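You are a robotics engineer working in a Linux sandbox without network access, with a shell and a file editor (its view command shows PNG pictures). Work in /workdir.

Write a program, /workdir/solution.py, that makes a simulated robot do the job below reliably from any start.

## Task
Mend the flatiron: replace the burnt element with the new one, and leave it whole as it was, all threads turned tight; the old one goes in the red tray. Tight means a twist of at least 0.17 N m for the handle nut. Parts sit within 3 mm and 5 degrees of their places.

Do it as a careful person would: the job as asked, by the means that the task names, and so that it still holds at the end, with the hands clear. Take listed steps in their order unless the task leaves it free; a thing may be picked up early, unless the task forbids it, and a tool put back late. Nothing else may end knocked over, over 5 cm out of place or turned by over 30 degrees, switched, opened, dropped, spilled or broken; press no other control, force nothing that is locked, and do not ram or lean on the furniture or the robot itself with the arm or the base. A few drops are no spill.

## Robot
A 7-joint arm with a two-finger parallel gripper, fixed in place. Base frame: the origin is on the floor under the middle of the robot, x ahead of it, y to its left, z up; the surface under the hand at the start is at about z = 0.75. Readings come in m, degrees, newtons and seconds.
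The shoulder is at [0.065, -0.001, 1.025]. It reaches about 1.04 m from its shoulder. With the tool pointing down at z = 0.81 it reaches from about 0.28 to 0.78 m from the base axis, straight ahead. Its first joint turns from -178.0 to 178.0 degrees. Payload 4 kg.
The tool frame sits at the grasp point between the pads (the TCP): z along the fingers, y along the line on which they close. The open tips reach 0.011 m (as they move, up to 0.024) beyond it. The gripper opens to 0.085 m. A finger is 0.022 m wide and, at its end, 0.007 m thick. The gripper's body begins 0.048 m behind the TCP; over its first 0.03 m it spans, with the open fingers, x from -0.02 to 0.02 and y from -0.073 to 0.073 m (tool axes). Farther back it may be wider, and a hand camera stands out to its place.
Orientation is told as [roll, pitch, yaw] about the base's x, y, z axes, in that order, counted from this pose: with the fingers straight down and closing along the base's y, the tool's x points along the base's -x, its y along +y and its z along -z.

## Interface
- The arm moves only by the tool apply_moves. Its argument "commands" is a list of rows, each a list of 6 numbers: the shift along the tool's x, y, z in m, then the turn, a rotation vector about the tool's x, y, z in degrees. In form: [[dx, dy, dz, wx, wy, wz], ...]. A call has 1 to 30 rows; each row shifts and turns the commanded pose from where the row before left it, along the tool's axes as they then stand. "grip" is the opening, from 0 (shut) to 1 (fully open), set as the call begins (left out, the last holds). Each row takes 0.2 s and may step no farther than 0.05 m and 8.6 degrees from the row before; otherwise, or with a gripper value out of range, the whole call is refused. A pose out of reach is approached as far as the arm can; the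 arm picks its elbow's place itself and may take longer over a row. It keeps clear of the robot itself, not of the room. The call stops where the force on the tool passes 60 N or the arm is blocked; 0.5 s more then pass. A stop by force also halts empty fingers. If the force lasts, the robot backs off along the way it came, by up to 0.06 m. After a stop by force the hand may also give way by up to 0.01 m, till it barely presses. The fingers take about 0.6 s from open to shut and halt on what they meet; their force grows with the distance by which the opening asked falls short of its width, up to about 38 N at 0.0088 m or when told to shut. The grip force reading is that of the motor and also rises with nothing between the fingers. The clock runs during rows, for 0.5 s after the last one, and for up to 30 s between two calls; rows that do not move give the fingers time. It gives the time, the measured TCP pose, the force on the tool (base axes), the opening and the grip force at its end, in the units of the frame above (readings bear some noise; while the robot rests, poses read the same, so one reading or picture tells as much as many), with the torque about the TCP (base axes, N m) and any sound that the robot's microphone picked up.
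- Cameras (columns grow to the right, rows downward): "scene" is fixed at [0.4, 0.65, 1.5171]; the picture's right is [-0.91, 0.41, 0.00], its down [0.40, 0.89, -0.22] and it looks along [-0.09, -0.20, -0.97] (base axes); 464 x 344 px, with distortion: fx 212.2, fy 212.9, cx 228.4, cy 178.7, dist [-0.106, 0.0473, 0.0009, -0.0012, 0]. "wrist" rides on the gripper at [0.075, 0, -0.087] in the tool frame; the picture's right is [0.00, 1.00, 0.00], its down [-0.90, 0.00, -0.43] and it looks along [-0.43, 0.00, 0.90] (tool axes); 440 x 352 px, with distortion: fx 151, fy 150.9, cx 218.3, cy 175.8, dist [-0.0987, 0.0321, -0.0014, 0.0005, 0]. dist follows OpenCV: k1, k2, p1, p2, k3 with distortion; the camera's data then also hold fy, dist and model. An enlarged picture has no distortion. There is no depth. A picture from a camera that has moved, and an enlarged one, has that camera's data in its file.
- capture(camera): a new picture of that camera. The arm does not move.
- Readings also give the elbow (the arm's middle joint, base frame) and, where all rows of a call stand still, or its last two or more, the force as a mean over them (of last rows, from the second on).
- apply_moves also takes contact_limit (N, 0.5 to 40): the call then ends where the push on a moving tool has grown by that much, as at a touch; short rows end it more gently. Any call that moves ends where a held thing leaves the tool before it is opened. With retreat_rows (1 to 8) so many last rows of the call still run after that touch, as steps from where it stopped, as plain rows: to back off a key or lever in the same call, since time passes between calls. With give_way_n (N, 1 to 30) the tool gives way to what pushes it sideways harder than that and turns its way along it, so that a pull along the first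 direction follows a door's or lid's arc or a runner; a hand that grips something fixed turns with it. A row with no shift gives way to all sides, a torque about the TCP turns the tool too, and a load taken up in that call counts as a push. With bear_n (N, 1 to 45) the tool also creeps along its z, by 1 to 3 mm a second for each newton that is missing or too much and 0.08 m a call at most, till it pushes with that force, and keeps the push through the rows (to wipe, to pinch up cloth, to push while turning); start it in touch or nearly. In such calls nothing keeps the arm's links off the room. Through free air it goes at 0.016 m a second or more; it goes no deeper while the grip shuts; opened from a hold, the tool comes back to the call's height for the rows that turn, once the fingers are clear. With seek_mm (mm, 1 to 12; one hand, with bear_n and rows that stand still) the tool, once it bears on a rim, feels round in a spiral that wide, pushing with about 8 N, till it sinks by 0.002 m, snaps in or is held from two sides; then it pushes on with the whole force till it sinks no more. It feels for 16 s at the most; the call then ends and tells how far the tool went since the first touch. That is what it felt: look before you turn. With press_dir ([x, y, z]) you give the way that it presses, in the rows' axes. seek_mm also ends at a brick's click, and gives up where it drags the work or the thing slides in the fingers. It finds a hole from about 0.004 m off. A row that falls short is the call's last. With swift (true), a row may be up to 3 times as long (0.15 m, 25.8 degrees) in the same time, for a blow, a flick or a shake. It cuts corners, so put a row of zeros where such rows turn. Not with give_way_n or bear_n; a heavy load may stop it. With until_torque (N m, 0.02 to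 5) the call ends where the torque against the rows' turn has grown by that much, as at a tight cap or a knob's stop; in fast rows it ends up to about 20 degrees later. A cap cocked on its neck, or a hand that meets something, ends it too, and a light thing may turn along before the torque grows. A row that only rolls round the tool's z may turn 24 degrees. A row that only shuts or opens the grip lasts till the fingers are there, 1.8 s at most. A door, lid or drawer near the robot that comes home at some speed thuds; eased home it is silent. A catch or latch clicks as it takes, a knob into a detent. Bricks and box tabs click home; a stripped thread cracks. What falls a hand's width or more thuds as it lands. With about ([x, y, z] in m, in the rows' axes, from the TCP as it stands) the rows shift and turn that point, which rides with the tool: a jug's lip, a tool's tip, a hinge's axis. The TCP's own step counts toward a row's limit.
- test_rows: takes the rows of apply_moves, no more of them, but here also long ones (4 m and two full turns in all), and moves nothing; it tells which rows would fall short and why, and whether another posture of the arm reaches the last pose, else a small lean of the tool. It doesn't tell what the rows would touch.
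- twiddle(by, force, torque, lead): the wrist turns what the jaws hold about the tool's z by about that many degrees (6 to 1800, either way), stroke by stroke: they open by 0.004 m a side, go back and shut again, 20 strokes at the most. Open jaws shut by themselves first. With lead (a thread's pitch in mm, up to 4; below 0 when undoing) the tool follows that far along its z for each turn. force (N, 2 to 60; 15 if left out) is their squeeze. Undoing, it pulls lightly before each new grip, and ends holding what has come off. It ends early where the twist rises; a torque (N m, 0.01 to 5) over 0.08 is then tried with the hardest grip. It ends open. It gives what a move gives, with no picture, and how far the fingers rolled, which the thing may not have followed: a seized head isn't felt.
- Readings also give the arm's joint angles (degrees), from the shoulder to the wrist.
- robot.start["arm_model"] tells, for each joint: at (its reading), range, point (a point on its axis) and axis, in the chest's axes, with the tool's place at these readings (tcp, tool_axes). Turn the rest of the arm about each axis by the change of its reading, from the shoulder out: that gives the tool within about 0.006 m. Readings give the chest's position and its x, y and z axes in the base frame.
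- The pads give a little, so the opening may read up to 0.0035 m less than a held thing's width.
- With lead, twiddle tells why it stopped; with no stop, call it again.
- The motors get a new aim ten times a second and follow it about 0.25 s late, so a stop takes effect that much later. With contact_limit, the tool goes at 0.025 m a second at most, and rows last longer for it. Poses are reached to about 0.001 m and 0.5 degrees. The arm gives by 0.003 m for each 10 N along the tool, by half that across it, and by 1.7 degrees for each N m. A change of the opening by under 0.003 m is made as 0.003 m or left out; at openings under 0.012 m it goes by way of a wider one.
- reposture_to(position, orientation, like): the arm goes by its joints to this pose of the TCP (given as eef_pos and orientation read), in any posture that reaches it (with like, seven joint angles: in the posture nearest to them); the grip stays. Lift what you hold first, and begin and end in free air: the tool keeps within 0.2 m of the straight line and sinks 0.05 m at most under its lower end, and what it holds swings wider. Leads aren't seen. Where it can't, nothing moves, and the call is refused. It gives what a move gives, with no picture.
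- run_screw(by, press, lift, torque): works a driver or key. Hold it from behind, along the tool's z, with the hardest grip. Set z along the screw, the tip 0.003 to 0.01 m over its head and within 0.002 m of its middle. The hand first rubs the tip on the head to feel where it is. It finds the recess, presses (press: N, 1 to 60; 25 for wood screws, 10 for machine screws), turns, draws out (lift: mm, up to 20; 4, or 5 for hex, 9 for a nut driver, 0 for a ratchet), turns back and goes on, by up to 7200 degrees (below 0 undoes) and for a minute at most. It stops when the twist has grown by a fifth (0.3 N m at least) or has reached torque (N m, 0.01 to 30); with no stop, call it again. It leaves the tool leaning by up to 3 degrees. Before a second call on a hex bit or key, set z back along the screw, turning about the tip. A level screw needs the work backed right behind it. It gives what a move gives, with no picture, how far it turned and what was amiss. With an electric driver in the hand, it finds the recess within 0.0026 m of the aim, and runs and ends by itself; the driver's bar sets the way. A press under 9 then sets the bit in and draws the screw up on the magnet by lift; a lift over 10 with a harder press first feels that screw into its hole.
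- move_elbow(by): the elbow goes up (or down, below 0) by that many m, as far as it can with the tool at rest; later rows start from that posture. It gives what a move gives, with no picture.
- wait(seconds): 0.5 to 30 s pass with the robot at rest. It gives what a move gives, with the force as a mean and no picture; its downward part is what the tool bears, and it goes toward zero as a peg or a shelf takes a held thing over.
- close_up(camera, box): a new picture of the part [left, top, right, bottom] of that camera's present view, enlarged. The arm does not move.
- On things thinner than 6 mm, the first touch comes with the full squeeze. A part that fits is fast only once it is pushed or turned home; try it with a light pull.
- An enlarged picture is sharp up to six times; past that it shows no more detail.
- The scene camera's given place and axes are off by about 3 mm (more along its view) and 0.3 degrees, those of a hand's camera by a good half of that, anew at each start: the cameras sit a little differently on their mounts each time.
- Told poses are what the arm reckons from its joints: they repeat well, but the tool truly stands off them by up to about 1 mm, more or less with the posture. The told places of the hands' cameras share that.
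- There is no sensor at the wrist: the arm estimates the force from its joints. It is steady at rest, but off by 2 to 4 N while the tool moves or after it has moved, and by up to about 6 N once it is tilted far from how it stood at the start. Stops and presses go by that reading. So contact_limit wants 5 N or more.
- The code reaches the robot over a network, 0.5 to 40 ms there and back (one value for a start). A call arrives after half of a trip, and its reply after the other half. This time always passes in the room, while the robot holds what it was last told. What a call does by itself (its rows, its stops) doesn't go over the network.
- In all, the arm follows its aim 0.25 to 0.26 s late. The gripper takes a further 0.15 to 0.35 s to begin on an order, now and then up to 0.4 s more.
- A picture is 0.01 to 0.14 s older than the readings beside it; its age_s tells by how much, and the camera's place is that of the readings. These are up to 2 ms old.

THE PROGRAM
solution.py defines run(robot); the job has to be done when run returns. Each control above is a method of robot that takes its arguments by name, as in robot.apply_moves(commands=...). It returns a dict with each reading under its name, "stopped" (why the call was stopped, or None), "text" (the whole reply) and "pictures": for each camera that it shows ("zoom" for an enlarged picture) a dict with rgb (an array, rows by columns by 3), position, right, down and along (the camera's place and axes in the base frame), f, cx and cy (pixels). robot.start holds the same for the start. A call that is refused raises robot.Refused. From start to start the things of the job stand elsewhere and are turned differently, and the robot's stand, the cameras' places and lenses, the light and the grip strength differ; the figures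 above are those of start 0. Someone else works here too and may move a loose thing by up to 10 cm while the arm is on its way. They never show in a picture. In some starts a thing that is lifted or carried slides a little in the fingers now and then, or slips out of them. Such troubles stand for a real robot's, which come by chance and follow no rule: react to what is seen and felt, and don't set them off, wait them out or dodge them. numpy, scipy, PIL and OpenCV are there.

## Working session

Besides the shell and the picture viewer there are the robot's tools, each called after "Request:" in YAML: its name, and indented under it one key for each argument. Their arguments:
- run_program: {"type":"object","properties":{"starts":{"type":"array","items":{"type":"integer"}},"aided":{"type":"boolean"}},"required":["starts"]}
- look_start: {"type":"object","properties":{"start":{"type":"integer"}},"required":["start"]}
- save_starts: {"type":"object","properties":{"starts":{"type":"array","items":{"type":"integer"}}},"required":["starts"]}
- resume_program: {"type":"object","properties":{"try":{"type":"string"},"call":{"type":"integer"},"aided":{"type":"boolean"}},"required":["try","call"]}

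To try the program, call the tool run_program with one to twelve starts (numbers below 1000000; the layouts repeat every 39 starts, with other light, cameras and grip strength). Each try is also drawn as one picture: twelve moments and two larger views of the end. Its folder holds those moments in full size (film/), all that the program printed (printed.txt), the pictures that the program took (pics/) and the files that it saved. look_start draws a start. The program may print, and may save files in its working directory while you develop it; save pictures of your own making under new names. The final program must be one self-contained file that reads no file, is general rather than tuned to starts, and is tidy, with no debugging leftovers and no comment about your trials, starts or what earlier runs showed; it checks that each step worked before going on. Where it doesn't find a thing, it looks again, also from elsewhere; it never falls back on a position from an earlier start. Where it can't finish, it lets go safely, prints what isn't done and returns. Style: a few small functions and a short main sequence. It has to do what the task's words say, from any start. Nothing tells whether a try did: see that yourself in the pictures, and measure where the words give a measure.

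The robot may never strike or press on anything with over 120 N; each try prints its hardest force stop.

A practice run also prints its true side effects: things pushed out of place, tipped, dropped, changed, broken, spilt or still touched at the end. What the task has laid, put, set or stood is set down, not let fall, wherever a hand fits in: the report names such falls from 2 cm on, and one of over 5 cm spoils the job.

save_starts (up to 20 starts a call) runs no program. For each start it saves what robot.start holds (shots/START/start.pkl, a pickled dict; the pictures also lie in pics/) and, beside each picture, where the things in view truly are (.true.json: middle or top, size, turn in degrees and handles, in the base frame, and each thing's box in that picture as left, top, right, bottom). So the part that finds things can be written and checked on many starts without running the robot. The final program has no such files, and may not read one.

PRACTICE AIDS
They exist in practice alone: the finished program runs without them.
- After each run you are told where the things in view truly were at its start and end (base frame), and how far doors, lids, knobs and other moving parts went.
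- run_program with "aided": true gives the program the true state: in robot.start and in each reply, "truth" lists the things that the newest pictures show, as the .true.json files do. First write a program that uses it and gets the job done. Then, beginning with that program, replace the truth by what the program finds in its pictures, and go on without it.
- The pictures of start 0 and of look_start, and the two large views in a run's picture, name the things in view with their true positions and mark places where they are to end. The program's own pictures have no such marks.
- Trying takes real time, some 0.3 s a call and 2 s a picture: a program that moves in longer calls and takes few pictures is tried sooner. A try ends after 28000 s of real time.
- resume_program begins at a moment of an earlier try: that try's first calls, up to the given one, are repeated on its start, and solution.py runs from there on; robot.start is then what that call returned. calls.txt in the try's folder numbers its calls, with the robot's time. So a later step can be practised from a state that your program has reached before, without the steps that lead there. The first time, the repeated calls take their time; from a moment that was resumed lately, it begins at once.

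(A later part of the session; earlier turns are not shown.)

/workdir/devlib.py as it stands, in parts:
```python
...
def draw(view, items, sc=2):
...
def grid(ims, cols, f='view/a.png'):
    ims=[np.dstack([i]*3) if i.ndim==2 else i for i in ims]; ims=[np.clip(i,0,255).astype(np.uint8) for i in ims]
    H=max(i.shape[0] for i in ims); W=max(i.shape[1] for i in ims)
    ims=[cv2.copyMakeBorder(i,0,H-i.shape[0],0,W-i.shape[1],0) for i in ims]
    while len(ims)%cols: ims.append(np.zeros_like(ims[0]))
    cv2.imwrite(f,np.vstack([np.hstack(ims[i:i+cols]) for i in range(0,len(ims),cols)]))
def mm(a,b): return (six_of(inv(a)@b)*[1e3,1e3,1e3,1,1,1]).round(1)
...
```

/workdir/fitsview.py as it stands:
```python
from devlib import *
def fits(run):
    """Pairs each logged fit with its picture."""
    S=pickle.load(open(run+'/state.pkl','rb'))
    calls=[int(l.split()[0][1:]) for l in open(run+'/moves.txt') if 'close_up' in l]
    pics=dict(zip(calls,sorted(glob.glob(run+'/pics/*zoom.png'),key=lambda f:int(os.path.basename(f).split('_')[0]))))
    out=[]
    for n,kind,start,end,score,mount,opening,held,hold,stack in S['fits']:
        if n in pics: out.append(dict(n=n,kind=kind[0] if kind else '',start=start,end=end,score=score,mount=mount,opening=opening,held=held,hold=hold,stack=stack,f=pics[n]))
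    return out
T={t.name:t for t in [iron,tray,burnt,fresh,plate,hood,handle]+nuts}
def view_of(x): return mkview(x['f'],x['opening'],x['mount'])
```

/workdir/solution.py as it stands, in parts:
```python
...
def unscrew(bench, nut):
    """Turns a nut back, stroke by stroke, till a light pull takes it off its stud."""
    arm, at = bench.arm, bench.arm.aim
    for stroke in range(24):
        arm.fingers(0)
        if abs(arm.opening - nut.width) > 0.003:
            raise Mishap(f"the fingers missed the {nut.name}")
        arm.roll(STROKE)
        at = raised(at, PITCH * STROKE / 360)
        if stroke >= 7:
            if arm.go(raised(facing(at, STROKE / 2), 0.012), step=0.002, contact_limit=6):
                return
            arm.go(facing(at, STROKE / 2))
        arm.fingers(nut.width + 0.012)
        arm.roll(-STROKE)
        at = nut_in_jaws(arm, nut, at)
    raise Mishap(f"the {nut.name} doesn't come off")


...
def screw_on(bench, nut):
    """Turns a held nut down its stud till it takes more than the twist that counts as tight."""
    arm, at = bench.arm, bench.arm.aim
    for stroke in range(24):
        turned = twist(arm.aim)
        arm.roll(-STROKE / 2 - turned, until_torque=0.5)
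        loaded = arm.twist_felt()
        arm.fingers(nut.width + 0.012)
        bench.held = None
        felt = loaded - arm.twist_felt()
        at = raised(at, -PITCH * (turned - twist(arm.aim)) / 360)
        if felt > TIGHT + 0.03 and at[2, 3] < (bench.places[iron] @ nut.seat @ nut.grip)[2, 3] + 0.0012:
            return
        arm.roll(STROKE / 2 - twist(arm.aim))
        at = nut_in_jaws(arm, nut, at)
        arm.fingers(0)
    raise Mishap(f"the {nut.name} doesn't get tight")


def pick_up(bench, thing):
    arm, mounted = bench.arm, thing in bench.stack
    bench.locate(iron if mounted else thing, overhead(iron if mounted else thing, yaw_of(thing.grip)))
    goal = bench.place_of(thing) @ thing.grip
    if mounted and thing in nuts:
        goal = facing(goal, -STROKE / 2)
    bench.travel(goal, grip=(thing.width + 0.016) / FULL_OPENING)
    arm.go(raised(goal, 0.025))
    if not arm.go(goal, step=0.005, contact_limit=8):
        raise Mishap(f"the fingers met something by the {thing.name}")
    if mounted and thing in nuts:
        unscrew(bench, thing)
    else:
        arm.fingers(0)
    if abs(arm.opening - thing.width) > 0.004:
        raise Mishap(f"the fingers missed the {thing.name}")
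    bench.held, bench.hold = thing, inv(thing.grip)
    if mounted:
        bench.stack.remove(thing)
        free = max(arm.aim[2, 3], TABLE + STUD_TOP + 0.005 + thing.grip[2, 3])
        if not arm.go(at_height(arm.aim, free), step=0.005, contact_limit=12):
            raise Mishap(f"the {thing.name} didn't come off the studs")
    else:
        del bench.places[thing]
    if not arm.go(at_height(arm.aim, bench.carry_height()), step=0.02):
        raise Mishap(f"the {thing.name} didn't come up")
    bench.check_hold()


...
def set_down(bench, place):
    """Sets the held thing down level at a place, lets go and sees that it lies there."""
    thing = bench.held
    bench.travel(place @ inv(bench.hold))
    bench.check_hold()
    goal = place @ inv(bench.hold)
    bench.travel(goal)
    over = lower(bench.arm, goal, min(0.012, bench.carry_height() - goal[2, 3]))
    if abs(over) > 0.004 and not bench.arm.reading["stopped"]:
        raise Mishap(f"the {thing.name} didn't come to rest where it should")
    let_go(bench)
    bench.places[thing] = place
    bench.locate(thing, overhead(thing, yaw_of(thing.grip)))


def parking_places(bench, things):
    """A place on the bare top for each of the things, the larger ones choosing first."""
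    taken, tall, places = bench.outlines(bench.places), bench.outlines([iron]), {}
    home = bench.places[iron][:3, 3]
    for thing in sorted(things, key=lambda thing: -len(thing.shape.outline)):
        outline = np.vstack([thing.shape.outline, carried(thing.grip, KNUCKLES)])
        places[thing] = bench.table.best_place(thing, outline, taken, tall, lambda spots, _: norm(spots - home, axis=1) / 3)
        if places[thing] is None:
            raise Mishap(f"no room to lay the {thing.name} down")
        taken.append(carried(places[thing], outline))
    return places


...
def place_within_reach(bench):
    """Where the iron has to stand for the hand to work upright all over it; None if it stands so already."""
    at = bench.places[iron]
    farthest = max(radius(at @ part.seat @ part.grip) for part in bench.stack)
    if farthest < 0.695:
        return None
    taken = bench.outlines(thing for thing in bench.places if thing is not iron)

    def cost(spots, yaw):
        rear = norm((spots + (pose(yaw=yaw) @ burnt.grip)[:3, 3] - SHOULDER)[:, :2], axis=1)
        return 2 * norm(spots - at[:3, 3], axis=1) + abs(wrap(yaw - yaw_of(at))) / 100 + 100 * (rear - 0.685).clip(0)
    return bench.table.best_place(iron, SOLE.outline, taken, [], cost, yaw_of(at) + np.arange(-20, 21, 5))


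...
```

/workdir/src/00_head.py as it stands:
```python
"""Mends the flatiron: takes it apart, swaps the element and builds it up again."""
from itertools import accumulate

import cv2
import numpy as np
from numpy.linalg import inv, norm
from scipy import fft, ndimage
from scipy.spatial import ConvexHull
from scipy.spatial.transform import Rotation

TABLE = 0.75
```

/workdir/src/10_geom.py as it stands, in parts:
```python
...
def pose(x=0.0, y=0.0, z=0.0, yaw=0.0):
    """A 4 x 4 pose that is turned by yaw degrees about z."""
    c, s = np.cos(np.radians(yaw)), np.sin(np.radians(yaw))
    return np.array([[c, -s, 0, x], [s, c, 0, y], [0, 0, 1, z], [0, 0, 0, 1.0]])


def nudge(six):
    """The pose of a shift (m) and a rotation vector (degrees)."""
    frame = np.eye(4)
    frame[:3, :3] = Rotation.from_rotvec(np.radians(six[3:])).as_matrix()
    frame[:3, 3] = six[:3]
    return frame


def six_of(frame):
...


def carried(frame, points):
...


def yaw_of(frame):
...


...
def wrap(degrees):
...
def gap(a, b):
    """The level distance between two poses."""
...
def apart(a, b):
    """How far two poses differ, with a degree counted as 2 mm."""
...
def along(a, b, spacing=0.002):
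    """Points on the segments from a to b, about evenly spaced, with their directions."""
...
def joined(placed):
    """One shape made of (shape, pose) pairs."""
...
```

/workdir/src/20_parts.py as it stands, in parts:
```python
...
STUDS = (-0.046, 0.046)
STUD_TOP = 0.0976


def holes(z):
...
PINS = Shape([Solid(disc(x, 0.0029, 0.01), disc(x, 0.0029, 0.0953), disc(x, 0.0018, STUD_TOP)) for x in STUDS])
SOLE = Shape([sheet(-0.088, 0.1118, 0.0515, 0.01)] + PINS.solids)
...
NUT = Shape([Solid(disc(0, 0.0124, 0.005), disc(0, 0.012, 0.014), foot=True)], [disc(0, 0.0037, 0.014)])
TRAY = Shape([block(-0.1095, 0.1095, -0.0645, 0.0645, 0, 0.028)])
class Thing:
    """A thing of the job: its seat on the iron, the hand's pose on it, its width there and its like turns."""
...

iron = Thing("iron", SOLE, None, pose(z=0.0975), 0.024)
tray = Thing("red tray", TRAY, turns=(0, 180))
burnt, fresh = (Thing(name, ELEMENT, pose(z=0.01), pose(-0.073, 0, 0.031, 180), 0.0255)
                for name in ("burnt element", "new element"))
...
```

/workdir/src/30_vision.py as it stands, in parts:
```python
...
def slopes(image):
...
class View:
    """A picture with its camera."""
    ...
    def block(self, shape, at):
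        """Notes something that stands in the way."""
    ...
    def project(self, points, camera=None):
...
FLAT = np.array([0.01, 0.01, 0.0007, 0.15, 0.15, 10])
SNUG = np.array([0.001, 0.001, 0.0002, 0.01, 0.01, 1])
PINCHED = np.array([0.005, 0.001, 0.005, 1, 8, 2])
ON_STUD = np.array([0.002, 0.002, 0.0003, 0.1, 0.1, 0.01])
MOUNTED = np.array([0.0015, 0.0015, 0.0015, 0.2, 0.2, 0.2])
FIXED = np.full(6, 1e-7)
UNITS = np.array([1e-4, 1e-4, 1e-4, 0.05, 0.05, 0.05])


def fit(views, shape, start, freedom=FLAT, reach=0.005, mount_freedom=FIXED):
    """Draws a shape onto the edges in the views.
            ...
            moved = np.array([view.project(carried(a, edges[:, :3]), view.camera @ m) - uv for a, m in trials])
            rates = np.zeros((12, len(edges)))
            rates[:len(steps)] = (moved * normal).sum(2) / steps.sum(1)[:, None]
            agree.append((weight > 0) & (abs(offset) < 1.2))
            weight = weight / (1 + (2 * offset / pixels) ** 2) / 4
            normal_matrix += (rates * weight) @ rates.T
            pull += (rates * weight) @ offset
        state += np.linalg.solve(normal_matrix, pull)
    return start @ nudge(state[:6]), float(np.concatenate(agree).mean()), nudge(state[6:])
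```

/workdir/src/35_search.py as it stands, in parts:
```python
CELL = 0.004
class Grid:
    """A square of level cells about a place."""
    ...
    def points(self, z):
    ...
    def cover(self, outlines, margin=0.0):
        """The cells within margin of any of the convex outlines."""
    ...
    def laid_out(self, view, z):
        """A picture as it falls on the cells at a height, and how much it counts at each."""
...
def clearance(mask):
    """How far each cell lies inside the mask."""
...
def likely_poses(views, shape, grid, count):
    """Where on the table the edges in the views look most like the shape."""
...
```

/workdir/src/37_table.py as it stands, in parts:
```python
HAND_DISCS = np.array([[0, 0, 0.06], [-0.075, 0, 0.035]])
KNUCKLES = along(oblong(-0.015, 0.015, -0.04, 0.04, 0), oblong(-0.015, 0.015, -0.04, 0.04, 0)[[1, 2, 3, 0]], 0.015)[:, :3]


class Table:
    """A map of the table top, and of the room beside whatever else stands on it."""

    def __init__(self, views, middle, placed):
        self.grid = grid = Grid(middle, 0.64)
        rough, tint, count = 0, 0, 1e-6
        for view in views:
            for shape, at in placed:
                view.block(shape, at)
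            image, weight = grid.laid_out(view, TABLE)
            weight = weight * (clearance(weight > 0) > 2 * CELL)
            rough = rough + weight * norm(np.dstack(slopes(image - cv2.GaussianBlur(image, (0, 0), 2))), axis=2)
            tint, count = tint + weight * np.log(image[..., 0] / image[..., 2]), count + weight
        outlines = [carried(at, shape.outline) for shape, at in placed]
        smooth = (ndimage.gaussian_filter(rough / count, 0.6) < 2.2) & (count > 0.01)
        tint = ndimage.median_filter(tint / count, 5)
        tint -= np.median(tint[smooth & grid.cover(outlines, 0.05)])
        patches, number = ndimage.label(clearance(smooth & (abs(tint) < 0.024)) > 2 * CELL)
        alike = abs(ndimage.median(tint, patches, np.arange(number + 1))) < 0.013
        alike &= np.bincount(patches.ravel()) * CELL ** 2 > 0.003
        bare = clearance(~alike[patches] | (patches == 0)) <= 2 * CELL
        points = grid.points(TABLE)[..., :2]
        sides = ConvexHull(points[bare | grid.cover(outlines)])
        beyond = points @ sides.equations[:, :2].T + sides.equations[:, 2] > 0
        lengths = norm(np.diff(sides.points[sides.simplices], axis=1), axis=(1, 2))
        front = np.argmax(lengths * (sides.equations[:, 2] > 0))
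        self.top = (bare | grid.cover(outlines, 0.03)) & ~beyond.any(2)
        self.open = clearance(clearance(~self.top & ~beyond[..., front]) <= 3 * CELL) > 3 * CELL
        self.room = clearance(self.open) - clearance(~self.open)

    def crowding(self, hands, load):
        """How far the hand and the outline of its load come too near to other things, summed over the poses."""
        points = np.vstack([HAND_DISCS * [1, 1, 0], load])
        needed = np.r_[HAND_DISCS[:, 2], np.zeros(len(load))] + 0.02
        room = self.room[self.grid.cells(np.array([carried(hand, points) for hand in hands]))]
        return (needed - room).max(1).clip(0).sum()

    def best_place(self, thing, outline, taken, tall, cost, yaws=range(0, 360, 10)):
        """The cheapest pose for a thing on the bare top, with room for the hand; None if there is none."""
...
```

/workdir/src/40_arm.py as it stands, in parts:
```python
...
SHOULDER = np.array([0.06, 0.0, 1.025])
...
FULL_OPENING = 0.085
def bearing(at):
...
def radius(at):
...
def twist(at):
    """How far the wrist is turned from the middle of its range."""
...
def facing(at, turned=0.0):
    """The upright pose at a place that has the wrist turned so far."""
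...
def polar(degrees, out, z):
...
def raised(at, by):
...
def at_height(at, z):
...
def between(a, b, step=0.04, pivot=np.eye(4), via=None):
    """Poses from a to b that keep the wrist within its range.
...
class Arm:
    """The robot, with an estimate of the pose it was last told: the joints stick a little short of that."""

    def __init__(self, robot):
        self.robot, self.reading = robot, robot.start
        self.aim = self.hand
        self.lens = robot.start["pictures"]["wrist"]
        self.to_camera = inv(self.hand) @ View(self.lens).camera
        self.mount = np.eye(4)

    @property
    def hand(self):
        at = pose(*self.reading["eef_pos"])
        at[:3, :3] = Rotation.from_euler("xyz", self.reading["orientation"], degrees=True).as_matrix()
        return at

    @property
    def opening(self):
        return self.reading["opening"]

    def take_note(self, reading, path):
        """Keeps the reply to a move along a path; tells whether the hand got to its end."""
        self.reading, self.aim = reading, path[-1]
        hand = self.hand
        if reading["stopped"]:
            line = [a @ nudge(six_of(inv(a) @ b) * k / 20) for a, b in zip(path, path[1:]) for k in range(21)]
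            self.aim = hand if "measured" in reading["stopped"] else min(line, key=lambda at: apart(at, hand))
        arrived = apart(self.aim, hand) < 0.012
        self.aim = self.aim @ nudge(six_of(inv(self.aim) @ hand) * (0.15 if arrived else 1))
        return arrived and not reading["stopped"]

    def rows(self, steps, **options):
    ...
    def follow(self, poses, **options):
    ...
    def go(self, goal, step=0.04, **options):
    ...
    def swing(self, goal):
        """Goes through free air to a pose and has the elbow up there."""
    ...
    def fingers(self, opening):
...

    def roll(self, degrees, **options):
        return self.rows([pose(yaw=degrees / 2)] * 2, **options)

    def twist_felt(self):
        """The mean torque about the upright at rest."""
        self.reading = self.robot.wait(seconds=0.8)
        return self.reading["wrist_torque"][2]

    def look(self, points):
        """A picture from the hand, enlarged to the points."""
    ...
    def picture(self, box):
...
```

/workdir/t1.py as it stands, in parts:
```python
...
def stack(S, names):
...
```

```bash
cd /workdir && cat > t15.py <<'E'
from fitsview import *
allf=[x for r in ('44','59','41','39','40') for x in fits('runs/018_start'+r)]
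X=[x for x in allf if x['kind']=='PINCHED' and 'nut' in x['held']]
V=[view_of(x) for x in X]
for sp in (8,2,0.7,0.2):
    for dz in (0,.002,-.002,.004):
        fr=PINCHED.copy(); fr[4]=sp; R=[]
        t=time.time()
        for x,v in zip(X,V):
            p,s,_=fit([v],NUT,v.hand@pose(z=-.0265+dz),fr); R.append(np.r_[mm(pose(z=-.0265),inv(v.hand)@p),s])
        R=np.array(R); print(sp,dz,R.mean(0).round(2),R.std(0).round(2),R[:,6].min().round(2),round((time.time()-t)/len(X),3))
ims=[]
for x,v in list(zip(X,V))[::5]:
    p,s,_=fit([v],NUT,v.hand@pose(z=-.0265),fr); im=draw(v,[(NUT,p)],3); u=(v.project(p[None,:3,3])[0]*3).astype(int); ims.append(im[u[1]-260:u[1]+200,u[0]-260:u[0]+260])
grid(ims,3)
E
python3 t15.py
```

```text
8 0 [ 0.29 -0.1   0.17 -0.01 -0.56 -0.02  0.8 ] [1.05 0.33 0.89 0.11 1.85 0.09 0.08] 0.69 0.018
8 0.002 [ 0.03 -0.11  0.37 -0.04  0.25 -0.    0.83] [0.96 0.34 0.86 0.12 1.7  0.09 0.08] 0.71 0.018
8 -0.002 [ 0.5  -0.1   0.15  0.03 -1.92 -0.03  0.77] [1.1  0.33 1.05 0.11 5.1  0.11 0.08] 0.51 0.018
8 0.004 [-0.18 -0.1   0.55 -0.04  0.82  0.    0.85] [0.89 0.34 0.81 0.12 1.47 0.08 0.07] 0.71 0.016
2 0 [ 0.09 -0.1   0.29 -0.02  0.27 -0.01  0.81] [0.91 0.34 0.82 0.1  0.83 0.07 0.07] 0.68 0.016
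2 0.002 [-0.   -0.1   0.38 -0.04  0.64 -0.01  0.85] [0.87 0.34 0.81 0.11 0.68 0.07 0.08] 0.65 0.016
2 -0.002 [ 0.17 -0.1   0.21 -0.    0.11 -0.02  0.8 ] [0.89 0.33 0.82 0.11 0.85 0.07 0.07] 0.69 0.017
2 0.004 [-0.11 -0.11  0.48 -0.06  0.92 -0.02  0.87] [0.86 0.34 0.79 0.11 0.43 0.06 0.06] 0.68 0.016
0.7 0 [ 0.28 -0.09  0.12 -0.04  0.21 -0.07  0.86] [0.88 0.32 0.81 0.12 0.07 0.06 0.05] 0.75 0.016
0.7 0.002 [ 0.25 -0.1   0.17 -0.04  0.23 -0.06  0.87] [0.89 0.33 0.82 0.11 0.06 0.05 0.04] 0.77 0.016
0.7 -0.002 [ 0.32 -0.09  0.07 -0.03  0.18 -0.06  0.86] [0.88 0.32 0.8  0.13 0.06 0.06 0.05] 0.76 0.016
0.7 0.004 [ 0.19 -0.1   0.25 -0.05  0.24 -0.06  0.87] [0.88 0.33 0.82 0.11 0.06 0.06 0.04] 0.75 0.016
0.2 0 [ 0.39 -0.1   0.04 -0.05  0.   -0.06  0.86] [0.88 0.32 0.79 0.12 0.   0.06 0.04] 0.74 0.016
0.2 0.002 [ 0.34 -0.1   0.1  -0.04  0.   -0.06  0.86] [0.88 0.32 0.82 0.11 0.   0.06 0.04] 0.74 0.016
0.2 -0.002 [ 0.41 -0.1  -0.01 -0.03  0.   -0.06  0.86] [0.88 0.32 0.81 0.14 0.   0.06 0.04] 0.75 0.016
0.2 0.004 [ 0.29 -0.1   0.17 -0.04  0.   -0.06  0.86] [0.89 0.33 0.82 0.11 0.   0.06 0.04] 0.72 0.016
```

View /workdir/view/a.png

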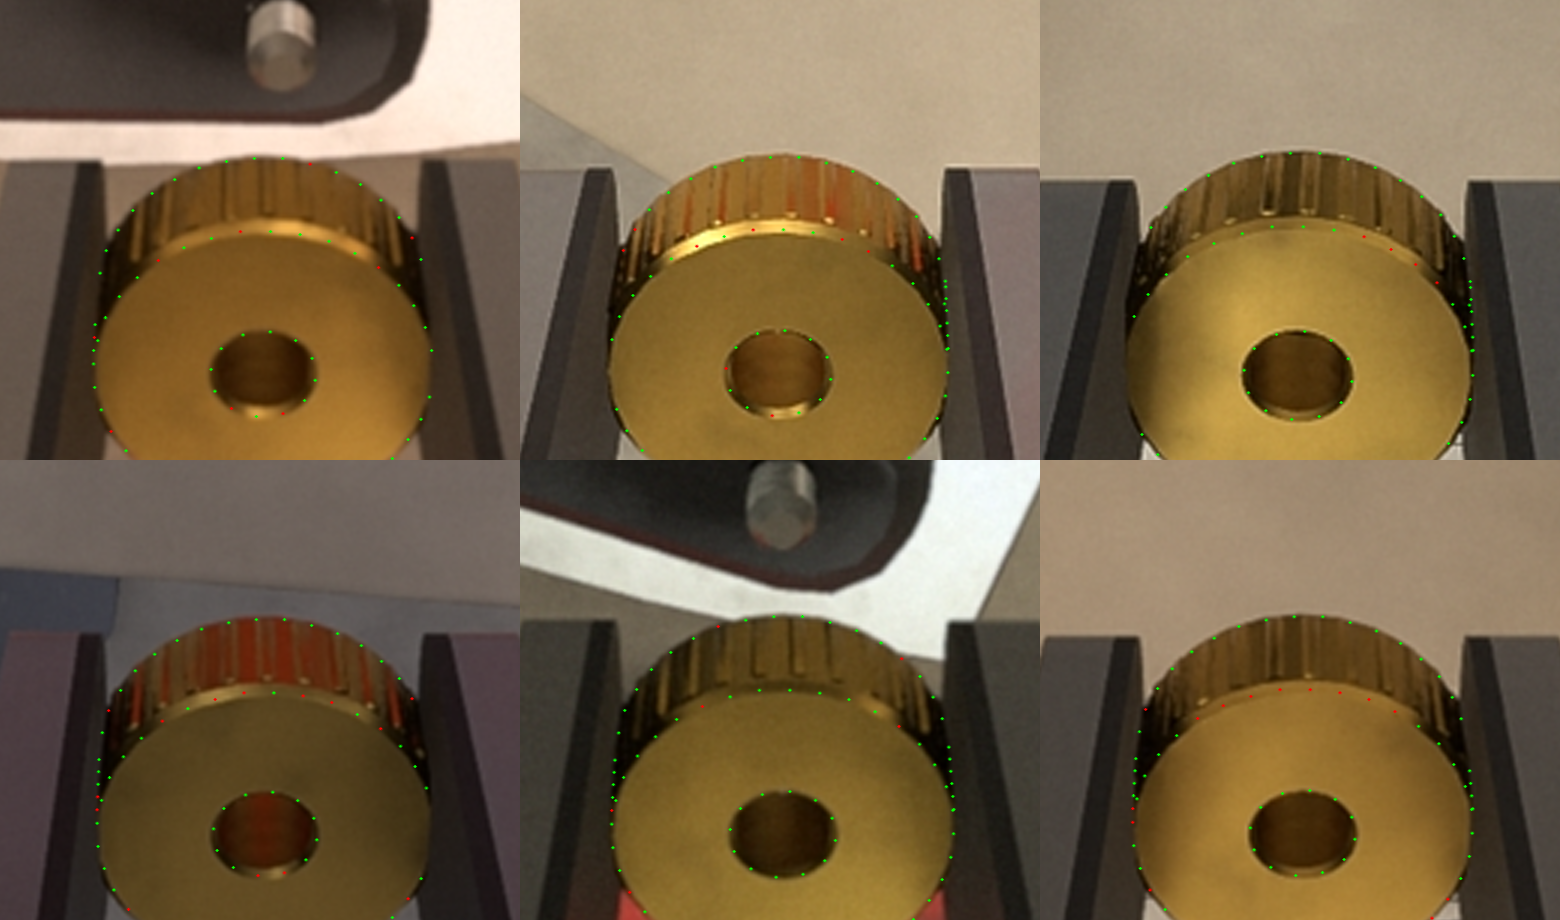

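```bash
cd /workdir && cp -r src src_old1 && python3 - <<'E'
import re
def sub(p,a,b,n=1):
    s=open(p).read(); assert a in s,(p,a); open(p,'w').write(s.replace(a,b,n))
sub('src/00_head.py','from itertools import accumulate','from itertools import accumulate, product')
sub('src/00_head.py','''TABLE = 0.75

''','''TABLE = 0.75


class Mishap(Exception):
    """A step went otherwise than it was meant to."""

''')
sub('src/30_vision.py','''PINCHED = np.array([0.005, 0.001, 0.005, 1, 8, 2])
ON_STUD = np.array([0.002, 0.002, 0.0003, 0.1, 0.1, 0.01])
''','''PINCHED = np.array([0.005, 0.001, 0.005, 1, 0.7, 2])
''')
sub('src/30_vision.py','''UNITS = np.array([1e-4, 1e-4, 1e-4, 0.05, 0.05, 0.05])
''','''UNITS = np.array([1e-4, 1e-4, 1e-4, 0.05, 0.05, 0.05])
SEEN = 0.55
CLEARLY_SEEN = 0.75
''')
sub('src/30_vision.py','''    return start @ nudge(state[:6]), float(np.concatenate(agree).mean()), nudge(state[6:])

''','''    return start @ nudge(state[:6]), float(np.concatenate(agree).mean()), nudge(state[6:])


def best_fit(view, shape, start, other_starts, freedom):
    """The pose and share from one start or, where these leave a doubt, clearly better ones from another."""
    first = fit([view], shape, start, freedom)[:2]
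    if first[1] > CLEARLY_SEEN:
        return first
    other = max((fit([view], shape, at, freedom)[:2] for at in other_starts), key=lambda found: found[1])
    return other if other[1] > first[1] + 0.05 else first

''')
sub('src/37_table.py','''class Table:
''','''def roughness(image):
    return norm(np.dstack(slopes(image - cv2.GaussianBlur(image, (0, 0), 2))), axis=2)


class Table:
''')
sub('src/37_table.py','''rough + weight * norm(np.dstack(slopes(image - cv2.GaussianBlur(image, (0, 0), 2))), axis=2)''','''rough + weight * roughness(image)''')
sub('src/37_table.py','''    def crowding(self''','''    def is_bare(self, view, outline):
        """Tells whether a view shows nothing but the top within an outline."""
        image, weight = self.grid.laid_out(view, TABLE)
        inside = self.grid.cover([outline]) & (clearance(weight > 0) > 4 * CELL)
        return np.count_nonzero(roughness(image)[inside] > 5) < 5

    def crowding(self''')
sub('src/40_arm.py','''        hand = self.hand
        if reading["stopped"]:
            line = [a @ nudge(six_of(inv(a) @ b) * k / 20) for a, b in zip(path, path[1:]) for k in range(21)]
            self.aim = hand if "measured" in reading["stopped"] else min(line, key=lambda at: apart(at, hand))
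        arrived = apart(self.aim, hand) < 0.012
        self.aim = self.aim @ nudge(six_of(inv(self.aim) @ hand) * (0.15 if arrived else 1))
        return arrived and not reading["stopped"]
''','''        hand, stopped = self.hand, reading["stopped"]
        if stopped:
            line = [a @ nudge(six_of(inv(a) @ b) * k / 20) for a, b in zip(path, path[1:]) for k in range(21)]
            self.aim = min(line, key=lambda at: apart(at, hand)) if "row's line" in stopped else hand
        arrived = apart(self.aim, hand) < 0.012
        self.aim = self.aim @ nudge(six_of(inv(self.aim) @ hand) * (0.15 if arrived else 1))
        if stopped and "asked" not in stopped:
            raise Mishap("the arm " + stopped.split(";")[0])
        return arrived and not stopped
''')
sub('src/40_arm.py','''    def roll(self, degrees, **options):
        return self.rows([pose(yaw=degrees / 2)] * 2, **options)

    def twist_felt(self):
        """The mean torque about the upright at rest."""
        self.reading = self.robot.wait(seconds=0.8)
        return self.reading["wrist_torque"][2]
''','''    def roll(self, degrees):
        self.rows([pose(yaw=step) for step in np.diff(np.linspace(0, degrees, 2 + abs(degrees) // 23))])

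    def feel(self, goal, limit=6, step=0.002):
        """Goes slowly toward a pose; tells whether it got there without meeting anything."""
        return self.go(goal, step, contact_limit=limit)
''')
sub('src/40_arm.py','''    def take_note(''','''    @property
    def torque(self):
        return self.reading["wrist_torque"][2]

    def take_note(''')
sub('src/20_parts.py','''iron = Thing("iron", SOLE, None, pose(z=0.0975), 0.024)
tray = Thing("red tray", TRAY, turns=(0, 180))''','''iron = Thing("iron", SOLE, None, pose(z=0.0975), 0.024)
tray = Thing("red tray", TRAY, turns=(0, 180))''')
sub('src/20_parts.py','''STUD_TOP = 0.0976
''','''STUD_TOP = 0.0976
TRAY_FLOOR = 0.004
''')
E
cat > src/50_bench.py <<'E'
# ---------------------------------------------------------------- knowing where things are

OVER_IRON = TABLE + 0.118
LOOK_HEIGHT = TABLE + 0.16
SURVEY_HEIGHT = TABLE + 0.4
SHIFTS = [pose(x, y) for x, y in product((-0.008, 0, 0.008), repeat=2)]
SLIDES = [nudge(np.r_[x, 0, z, 0, pitch, 0])
          for x, z, pitch in product((-0.007, 0, 0.007), (-0.007, 0, 0.007), range(-16, 17, 4))]


def overhead(thing, turned=0):
    """For a thing's place, the hand pose that has the camera over it."""
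    return lambda at: at @ thing.middle @ pose(yaw=turned) @ pose(0.04)


class Bench:
    """Which parts are on the iron, where the other things lie, and what the hand holds."""

    def __init__(self, robot):
        self.arm = Arm(robot)
        self.stack = [burnt, plate, hood, handle] + nuts
        self.places, self.table = {}, None
        self.held, self.hold = None, None

    def shape_of(self, thing):
        if thing is not iron:
            return thing.shape
        return joined([(SOLE, pose())] + [(part.shape, part.seat) for part in self.stack])

    def place_of(self, thing):
        return self.places[iron] @ thing.seat if thing in self.stack else self.places[thing]

    def outlines(self, things):
        return [carried(self.places[thing], thing.shape.outline) for thing in things]

    def over_seat(self, thing, at):
        return thing is not iron and gap(at, self.places[iron] @ thing.seat) < 0.02

    def in_tray(self, thing, at):
        if thing is tray or tray not in self.places:
            return False
        return np.all(abs(carried(inv(self.places[tray]) @ at, thing.shape.outline)[:, :2]) < TRAY.corners.max(0)[:2])

    def note_place(self, thing, at):
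        """Notes that a thing lies level under a pose, in that one of its like turns that suits the hand."""
        at = pose(*at[:2, 3], TABLE + TRAY_FLOOR * self.in_tray(thing, at), yaw_of(at))
        before = self.places.get(thing, at)
        others = np.vstack(self.outlines(other for other in self.places if other is not thing) + [[0, 0, 0]])

        def price(turned):
            room = norm(carried(turned, PALM)[:, None, :2] - others[:, :2], axis=2).min()
            return (wrap(yaw_of(turned) - yaw_of(before)) / 130) ** 4 - 10 * min(room, 0.02)
        self.places[thing] = min((at @ pose(yaw=turn) for turn in thing.turns), key=price)

    def with_load(self, view):
        if self.held:
            view.block(self.shape_of(self.held), view.hand @ self.hold)
        return view

    def carry_height(self):
        if self.held is None:
            return LOOK_HEIGHT
        lowest = carried(self.hold, self.held.shape.corners)[:, 2].min()
        return (TABLE + 0.02 if self.held is iron else OVER_IRON) - min(lowest, self.hold[2, 3])

    def route(self, goal):
        """A level way to a pose that keeps hand and load off whatever else stands on the table."""
        start = at_height(self.arm.aim, max(self.arm.aim[2, 3], goal[2, 3]))
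        end = at_height(goal, start[2, 3])
        load = carried(self.hold, self.held.shape.outline) if self.held else np.zeros((0, 3))
        pivot = pose(*load.mean(0)[:2]) if self.held else pose()
        ways = [between(start, end, pivot=pivot)]
        if self.held is not iron and start[2, 3] < SURVEY_HEIGHT - 0.05 and self.table.crowding(ways[0], load) > 0.03:
            spots = self.table.grid.points(0)[::12, ::12, :2][self.table.top[::12, ::12]]
            detour = norm(spots - start[:2, 3], axis=1) + norm(spots - end[:2, 3], axis=1) - gap(start, end)
            near = (detour < 0.25) & (abs(norm(spots - SHOULDER[:2], axis=1) - 0.51) < 0.12)
            ways += [between(start, end, pivot=pivot, via=spot) for spot in spots[near]]
            ways.sort(key=lambda way: self.table.crowding(way, load) + 0.005 * len(way))
        return between(self.arm.aim, start) + ways[0] + between(end, goal)

    def travel(self, goal, **options):
        """Goes to above a pose, at a height that clears the iron."""
        if not self.arm.follow(self.route(at_height(goal, self.carry_height())), **options):
            raise Mishap("the arm was held up on its way")

    def aside(self, place):
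        """The hand pose beside a place for the load from which the load doesn't hide it."""
        goal = overhead(self.held, yaw_of(self.held.grip))(place)
        if self.held in nuts:
            return goal
        load = carried(self.hold, self.held.shape.outline)
        return min((goal @ pose(0, side * 0.13) for side in (-1, 1)),
                   key=lambda at: 10 * self.table.crowding([at], load) + gap(at, self.arm.aim)
                   + 10 * max(0, radius(at) - 0.68) + abs(twist(at) - twist(goal)) / 300)

    def look_at(self, shape, at):
        return self.with_load(self.arm.look(carried(at, shape.corners)))

    def overview(self, degrees, out):
        goal = polar(degrees, out, SURVEY_HEIGHT) @ nudge(np.r_[0, 0, 0, 0, 10, 0])
        self.arm.go(at_height(self.arm.aim, SURVEY_HEIGHT))
        if self.held:
            self.arm.go(goal)
        else:
            self.arm.swing(goal)
        rows, columns = self.arm.lens["rgb"].shape[:2]
        return self.with_load(self.arm.picture([columns * 0.16, 0, columns * 0.84, rows * 0.68]))

    def search(self, thing, views, grid):
        """The best fit of a thing in the views that isn't where another one lies; None if there is none."""
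        shape = self.shape_of(thing)
        fits = [fit(views, shape, at, reach=0.008)[:2] for at in likely_poses(views, shape, grid, 6)]
        others = [at for other, at in self.places.items() if other not in (thing, tray)]
        fits = [(at, score) for at, score in fits if score > SEEN and all(gap(at, other) > 0.03 for other in others)]
        return max(fits, key=lambda found: found[1])[0] if fits else None

    def survey(self, wanted, near):
        """Looks from above, ever farther to both sides, till all wanted things are found; maps the table."""
        out, views = np.clip(radius(near) - 0.1, 0.36, 0.55), []
        for offsets in ((-32, 0, 32), (-16, 16), (-64, 64)):
            bearings = sorted(bearing(near) + np.array(offsets), reverse=bool(bearing(self.arm.aim) > bearing(near)))
            views += [self.overview(degrees, out) for degrees in bearings]
            found = {thing: self.search(thing, views, Grid(near, 0.64)) for thing in wanted}
            missing = [thing.name for thing, at in found.items() if at is None]
            if not missing:
                for thing, at in found.items():
                    self.note_place(thing, at)
                self.table = Table(views, near, [(self.shape_of(thing), at) for thing, at in self.places.items()])
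                return
        raise Mishap("can't find the " + " or the ".join(missing))

    def glance(self, thing):
        """Looks for a thing from where the hand is; gives the view if it lies about where it was."""
        shape, at = self.shape_of(thing), self.places[thing]
        view = self.look_at(shape, at)
        seen, score = best_fit(view, shape, at, [at @ shift for shift in SHIFTS], FLAT)
        if score < SEEN:
            return None
        if thing is iron and not set(nuts) <= set(self.stack):
            for part in self.stack:
                view.block(part.shape, seen @ part.seat)
            seen = fit([view], PINS, seen, SNUG, reach=0.0015)[0]
        self.note_place(thing, pose(*seen[:3, 3], yaw_of(at if thing in nuts else seen)))
        return view

    def locate(self, thing, stand):
        """Finds a thing exactly, from the hand pose that stand gives for its place."""
        for _ in range(3):
            self.travel(stand(self.places[thing]))
            view = self.glance(thing)
            if view:
                return view
            self.survey([thing], self.places[thing])
        raise Mishap(f"can't make out the {thing.name}")

    def sees_seated(self, part):
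        """Tells whether a part that isn't yet counted to the stack sits on top of it."""
        below, at = self.shape_of(iron), self.places[iron]
        self.travel(overhead(iron, yaw_of(part.grip))(at))
        view, others = self.look_at(below, at), [at @ shift for shift in SHIFTS]
        without = best_fit(view, below, at, others, FLAT)[1]
        seen, score = best_fit(view, joined([(below, pose()), (part.shape, part.seat)]), at, others, FLAT)
        return score > without - 0.05 and fit([view], part.shape, seen @ part.seat, SNUG, reach=0.002)[1] > SEEN

    def check_hold(self):
        """Sees how the thing sits in the fingers; tells whether it could be made out."""
        if abs(self.arm.opening - self.held.width) > 0.004:
            raise Mishap(f"the {self.held.name} isn't in the fingers")
        shape = self.shape_of(self.held)
        view = self.arm.look(carried(self.arm.hand @ self.hold, shape.corners))
        slid = [view.hand @ slide @ self.hold for slide in SLIDES]
        seen, score = best_fit(view, shape, view.hand @ self.hold, slid, PINCHED)
        if score > SEEN:
            self.hold = inv(view.hand) @ seen
        return score > SEEN


def get_bearings(bench):
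    """Finds the things, maps the table and calibrates the hand's camera on the iron."""
    arm = bench.arm
    ahead = polar(bearing(arm.hand), 0.5, TABLE)
    near = bench.search(iron, [View(arm.robot.start["pictures"]["scene"])], Grid(ahead, 0.8))
    bench.survey([iron, fresh, tray], ahead if near is None else near)
    for _ in range(3):
        views = [bench.locate(iron, overhead(iron, turned)) for turned in (-75, 0, 75)]
        _, score, mount = fit(views, bench.shape_of(iron), bench.places[iron], mount_freedom=MOUNTED)
        if score > SEEN + 0.1:
            arm.mount = mount
            return
    raise Mishap("the pictures of the iron don't agree")


E
cat > src/60_steps.py <<'E'
# ---------------------------------------------------------------- the nuts

STROKE = 200
FIRST_STROKE = 320
FREE_STROKES = 9
LEAD = 0.001 * STROKE / 360
ON_TIP = 0.0065
TIGHT = 0.17


def take_hold(arm, thing):
    arm.fingers(0)
    if abs(arm.opening - thing.width) > 0.004:
        raise Mishap(f"the fingers missed the {thing.name}")


def unscrew(arm, nut):
    """Turns a gripped nut back, stroke by stroke, till a light pull takes it off its stud."""
    at = arm.aim
    for stroke in range(16):
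        arm.roll(STROKE)
        if stroke >= FREE_STROKES and arm.feel(raised(arm.aim, 0.012)):
            return
        at = raised(at, LEAD)
        arm.go(at @ pose(yaw=STROKE), grip=(nut.width + 0.012) / FULL_OPENING)
        arm.fingers(nut.width + 0.012)
        arm.roll(-STROKE)
        take_hold(arm, nut)
    raise Mishap(f"the {nut.name} doesn't come off")


def start_thread(bench):
    """Turns the held nut on the tip of its stud and tries with a light pull that the thread has caught."""
    arm = bench.arm
    at = arm.aim @ bench.hold
    arm.follow([raised(at, -0.0015 * share) @ pose(yaw=-FIRST_STROKE * share) @ inv(bench.hold)
                for share in np.linspace(0, 1, 41)[1:]])
    turned = arm.aim
    if arm.feel(raised(turned, 0.008)):
        raise Mishap(f"the thread of the {bench.held.name} didn't catch")
    arm.go(turned)


def final_stroke(arm):
    """Turns a nut in small steps till the pads ride over its knurls, which makes the opening ripple.

    Gives the highest torque read by then, or None if the nut has followed to the stroke's end.
    """
    openings, torques = [arm.opening], []
    for _ in range(STROKE // 6):
        arm.roll(-6)
        openings.append(arm.opening)
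        torques.append(arm.torque)
        changes = np.diff(openings)
        if np.count_nonzero(np.diff(np.sign(changes[abs(changes) > 0.0002]))) >= 3:
            return np.mean(sorted(torques[-15:])[-3:])
    return None


def screw_down(bench):
    """Turns a started nut down its stud till it holds against more than the twist that counts as tight."""
    arm, nut = bench.arm, bench.held
    seat = facing(bench.places[iron] @ nut.seat @ nut.grip, STROKE / 2)
    arm.fingers(nut.width + 0.012)
    for stroke in range(16):
        start = raised(seat, max(0, FREE_STROKES - stroke) * LEAD)
        arm.roll(round(twist(start) - twist(arm.aim)))
        arm.go(start)
        take_hold(arm, nut)
        torque = arm.roll(-STROKE) if stroke < FREE_STROKES else final_stroke(arm)
        arm.fingers(nut.width + 0.012)
        if torque is not None and torque - arm.torque > TIGHT:
            print(f"the {nut.name} is tight at about {torque - arm.torque:.2f} N m")
            return
    raise Mishap(f"the {nut.name} doesn't get tight")


# ---------------------------------------------------------------- picking and placing

def lower(arm, goal, tolerance):
    """Feels its way down to a pose; tells whether the load came to rest there."""
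    for limit in (6, 9):
        arm.feel(raised(goal, -0.006), limit, step=0.003)
        if arm.hand[2, 3] < goal[2, 3] + tolerance:
            return arm.hand[2, 3] > goal[2, 3] - 0.0045
    return False


def lift(bench):
    """Lifts the held thing straight up, gently while it is on the studs; tells whether it came."""
    arm = bench.arm
    at = arm.aim @ bench.hold
    on_studs = TABLE + STUD_TOP + 0.005 - at[2, 3]
    if bench.over_seat(bench.held, at) and on_studs > 0 and not arm.feel(raised(arm.aim, on_studs), 12, step=0.005):
        return False
    return arm.go(at_height(arm.aim, bench.carry_height()), step=0.02)


def pick_up(bench, thing):
    arm, mounted = bench.arm, thing in bench.stack
    screwed = mounted and thing in nuts
    base = iron if mounted else thing
    bench.locate(base, overhead(base, yaw_of(thing.grip)))
    goal = bench.place_of(thing) @ thing.grip
    if screwed:
        goal = facing(goal, -STROKE / 2)
    bench.travel(goal, grip=(thing.width + 0.016) / FULL_OPENING)
    arm.go(raised(goal, 0.025))
    if not arm.feel(goal, 8, step=0.005) and apart(arm.hand, goal) > 0.004:
        raise Mishap(f"the fingers met something by the {thing.name}")
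    bench.held, bench.hold = thing, inv(thing.grip)
    if mounted:
        bench.stack.remove(thing)
    else:
        del bench.places[thing]
    take_hold(arm, thing)
    if screwed:
        unscrew(arm, thing)
    if not lift(bench):
        raise Mishap(f"the {thing.name} didn't come up")
    bench.check_hold()


def let_go(bench):
    """Opens and lifts the hand, and notes where that leaves the thing: on its seat or lying under the hand."""
    arm, thing, at = bench.arm, bench.held, bench.arm.hand @ bench.hold
    arm.fingers(thing.width + 0.014)
    bench.held, bench.places[thing] = None, at
    bench.note_place(thing, at)
    arm.go(at_height(arm.aim, LOOK_HEIGHT), step=0.03)
    if bench.over_seat(thing, at) and bench.sees_seated(thing):
        del bench.places[thing]
        bench.stack.append(thing)


def set_down(bench, place):
    """Sets the held thing down level at a place, lets go and sees where it lies."""
    arm, thing = bench.arm, bench.held
    bench.travel(place @ inv(bench.hold))
    bench.check_hold()
    goal = place @ inv(bench.hold)
    bench.travel(goal)
    arm.go(at_height(goal, min(goal[2, 3] + 0.035, bench.carry_height())))
    if not lower(arm, goal, 0.008):
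        raise Mishap(f"the {thing.name} didn't come to rest where it should")
    let_go(bench)
    bench.locate(thing, overhead(thing, yaw_of(thing.grip)))


def parking_places(bench, things):
    """A place on the bare top for each of the things, the larger ones choosing first."""
    taken, tall, places = bench.outlines(bench.places), bench.outlines([iron]), {}
    home = bench.places[iron][:3, 3]
    for thing in sorted(things, key=lambda thing: -len(thing.shape.outline)):
        outline = np.vstack([thing.shape.outline, carried(thing.grip, KNUCKLES)])
        places[thing] = bench.table.best_place(thing, outline, taken, tall, lambda spots, _: norm(spots - home, axis=1) / 3)
        if places[thing] is None:
            raise Mishap(f"no room to lay the {thing.name} down")
        taken.append(carried(places[thing], outline))
    return places


def park(bench):
    """Lays the held part on the bare top, leaving room for those that have yet to come off."""
    thing = bench.held
    parts = [thing] + (bench.stack[1:] if burnt in bench.stack else [])
    place = parking_places(bench, parts)[thing]
    bench.travel(bench.aside(place))
    if not bench.table.is_bare(bench.look_at(thing.shape, place), carried(place, thing.shape.outline)):
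        bench.survey([iron], bench.places[iron])
        place = parking_places(bench, parts)[thing]
    set_down(bench, place)


def lay_in_tray(bench):
    def inside(at):
        return min((at @ pose(yaw=turn) @ pose(-0.012, 0, TRAY_FLOOR) for turn in tray.turns),
                   key=lambda place: radius(place @ burnt.grip))
    bench.locate(tray, lambda at: bench.aside(inside(at)))
    set_down(bench, inside(bench.places[tray]))
    bench.locate(tray, overhead(tray, wrap(yaw_of(bench.arm.aim) - yaw_of(bench.places[tray]))))
    if not bench.in_tray(burnt, bench.places[burnt]):
        raise Mishap("the burnt element isn't in the tray")


def thread_on(bench, offset):
    """Lowers the held part over the studs; tells whether it got down to its seat."""
    arm, part = bench.arm, bench.held

    def seat(at):
        return raised(facing(at @ part.seat, FIRST_STROKE / 2), ON_TIP) if part in nuts else at @ part.seat
    bench.locate(iron, lambda at: bench.aside(seat(at)))
    bench.travel(seat(bench.places[iron]) @ inv(bench.hold))
    if not bench.check_hold():
        return False
    goal, hold = seat(bench.places[iron]) @ offset @ inv(bench.hold), bench.hold
    tips = at_height(goal, goal[2, 3] + TABLE + STUD_TOP - (goal @ hold)[2, 3])
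    arm.go(raised(tips, 0.008))
    if part not in nuts:
        if not arm.feel(raised(tips, -0.008)) or not bench.check_hold() or apart(hold, bench.hold) > 0.005:
            return False
    return lower(arm, goal, 0.003)


def put_on(bench):
    part = bench.held
    for offset in (pose(), pose(), pose(0.0012), pose(-0.0012), pose(0, 0.0012), pose(0, -0.0012)):
        if thread_on(bench, offset):
            break
        if not lift(bench):
            raise Mishap(f"the {part.name} is stuck on the studs")
    else:
        park(bench)
        raise Mishap(f"the {part.name} doesn't go over the studs")
    if part in nuts:
        start_thread(bench)
        screw_down(bench)
    let_go(bench)
    if part not in bench.stack:
        raise Mishap(f"the {part.name} isn't on its seat")


def leave_hold(bench):
    """Lets go of whatever is in the fingers, once it rests on something, and lifts the hand."""
    arm = bench.arm
    if bench.held:
        if arm.opening > 0.003:
            arm.feel(raised(arm.aim, TABLE - 0.005 - (arm.aim @ bench.hold)[2, 3]), step=0.004)
        let_go(bench)
    arm.go(at_height(arm.aim, max(arm.aim[2, 3], LOOK_HEIGHT)))


def transfer(bench, thing, put):
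    """Picks a thing up and puts it away; after a mishap it goes on from wherever the thing then is."""
    for attempt in range(6):
        try:
            gripped = bench.held and abs(bench.arm.opening - thing.width) < 0.004
            if attempt and not (gripped and lift(bench)):
                leave_hold(bench)
            if bench.held is None:
                pick_up(bench, thing)
            return put(bench)
        except Mishap as mishap:
            print(mishap)
    raise Mishap(f"gave up on the {thing.name}")


def place_within_reach(bench):
    """Where the iron has to stand for the hand to work upright all over it; None if it stands so already."""
    at = bench.places[iron]
    if max(radius(at @ part.seat @ part.grip) for part in bench.stack) < 0.695:
        return None
    taken = bench.outlines(thing for thing in bench.places if thing is not iron)

    def cost(spots, yaw):
        rear = norm((spots + (pose(yaw=yaw) @ burnt.grip)[:3, 3] - SHOULDER)[:, :2], axis=1)
        return 2 * norm(spots - at[:3, 3], axis=1) + abs(wrap(yaw - yaw_of(at))) / 100 + 100 * (rear - 0.685).clip(0)
    return bench.table.best_place(iron, SOLE.outline, taken, [], cost, yaw_of(at) + np.arange(-20, 21, 5))


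E
cat > src/90_main.py <<'E'
# ---------------------------------------------------------------- the job

def plan(bench):
    """The steps of the job, each as its words, the thing to pick up and the way to put it away."""
    steps = [(f"take the {part.name} off", part, park) for part in (*nuts, handle, hood, plate)]
    steps += [("lay the burnt element in the red tray", burnt, lay_in_tray)]
    steps += [(f"put the {part.name} on", part, put_on) for part in (fresh, plate, hood, handle, *nuts)]
    home, nearer = bench.places[iron], place_within_reach(bench)
    if nearer is None:
        return steps
    return [("set the iron within reach", iron, lambda bench: set_down(bench, nearer)), *steps,
            ("set the iron back", iron, lambda bench: set_down(bench, home))]


def withdraw(bench):
    """Sets down what the hand may still hold and takes the hand clear."""
    for step in ([park] if bench.held not in (None, iron) else []) + [leave_hold]:
        try:
            step(bench)
        except Mishap as mishap:
            print(mishap)
    bench.arm.go(at_height(bench.arm.aim, TABLE + 0.3))


def run(robot):
    bench, steps = Bench(robot), [("mend the iron",)]
    try:
        get_bearings(bench)
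        steps = plan(bench)
        while steps:
            transfer(bench, *steps[0][1:])
            steps.pop(0)
        print("The iron is mended.")
    except (Mishap, robot.Refused) as reason:
        print(f"Stopped: {reason}. Not done: {'; '.join(step[0] for step in steps)}.")
    withdraw(bench)
E
python3 - <<'E'
def sub(p,a,b,n=1):
    s=open(p).read(); assert a in s,(p,a); open(p,'w').write(s.replace(a,b,n))
sub('/workdir/src/37_table.py','''KNUCKLES = along(''','''PALM = np.array([[0, -0.075, 0], [0, -0.04, 0], [0, 0.04, 0], [0, 0.075, 0], [-0.075, 0, 0]])
KNUCKLES = along(''')
E
head -12 src/37_table.py
```

```text
HAND_DISCS = np.array([[0, 0, 0.06], [-0.075, 0, 0.035]])
PALM = np.array([[0, -0.075, 0], [0, -0.04, 0], [0, 0.04, 0], [0, 0.075, 0], [-0.075, 0, 0]])
KNUCKLES = along(oblong(-0.015, 0.015, -0.04, 0.04, 0), oblong(-0.015, 0.015, -0.04, 0.04, 0)[[1, 2, 3, 0]], 0.015)[:, :3]


def roughness(image):
    return norm(np.dstack(slopes(image - cv2.GaussianBlur(image, (0, 0), 2))), axis=2)


class Table:
    """A map of the table top, and of the room beside whatever else stands on it."""
```

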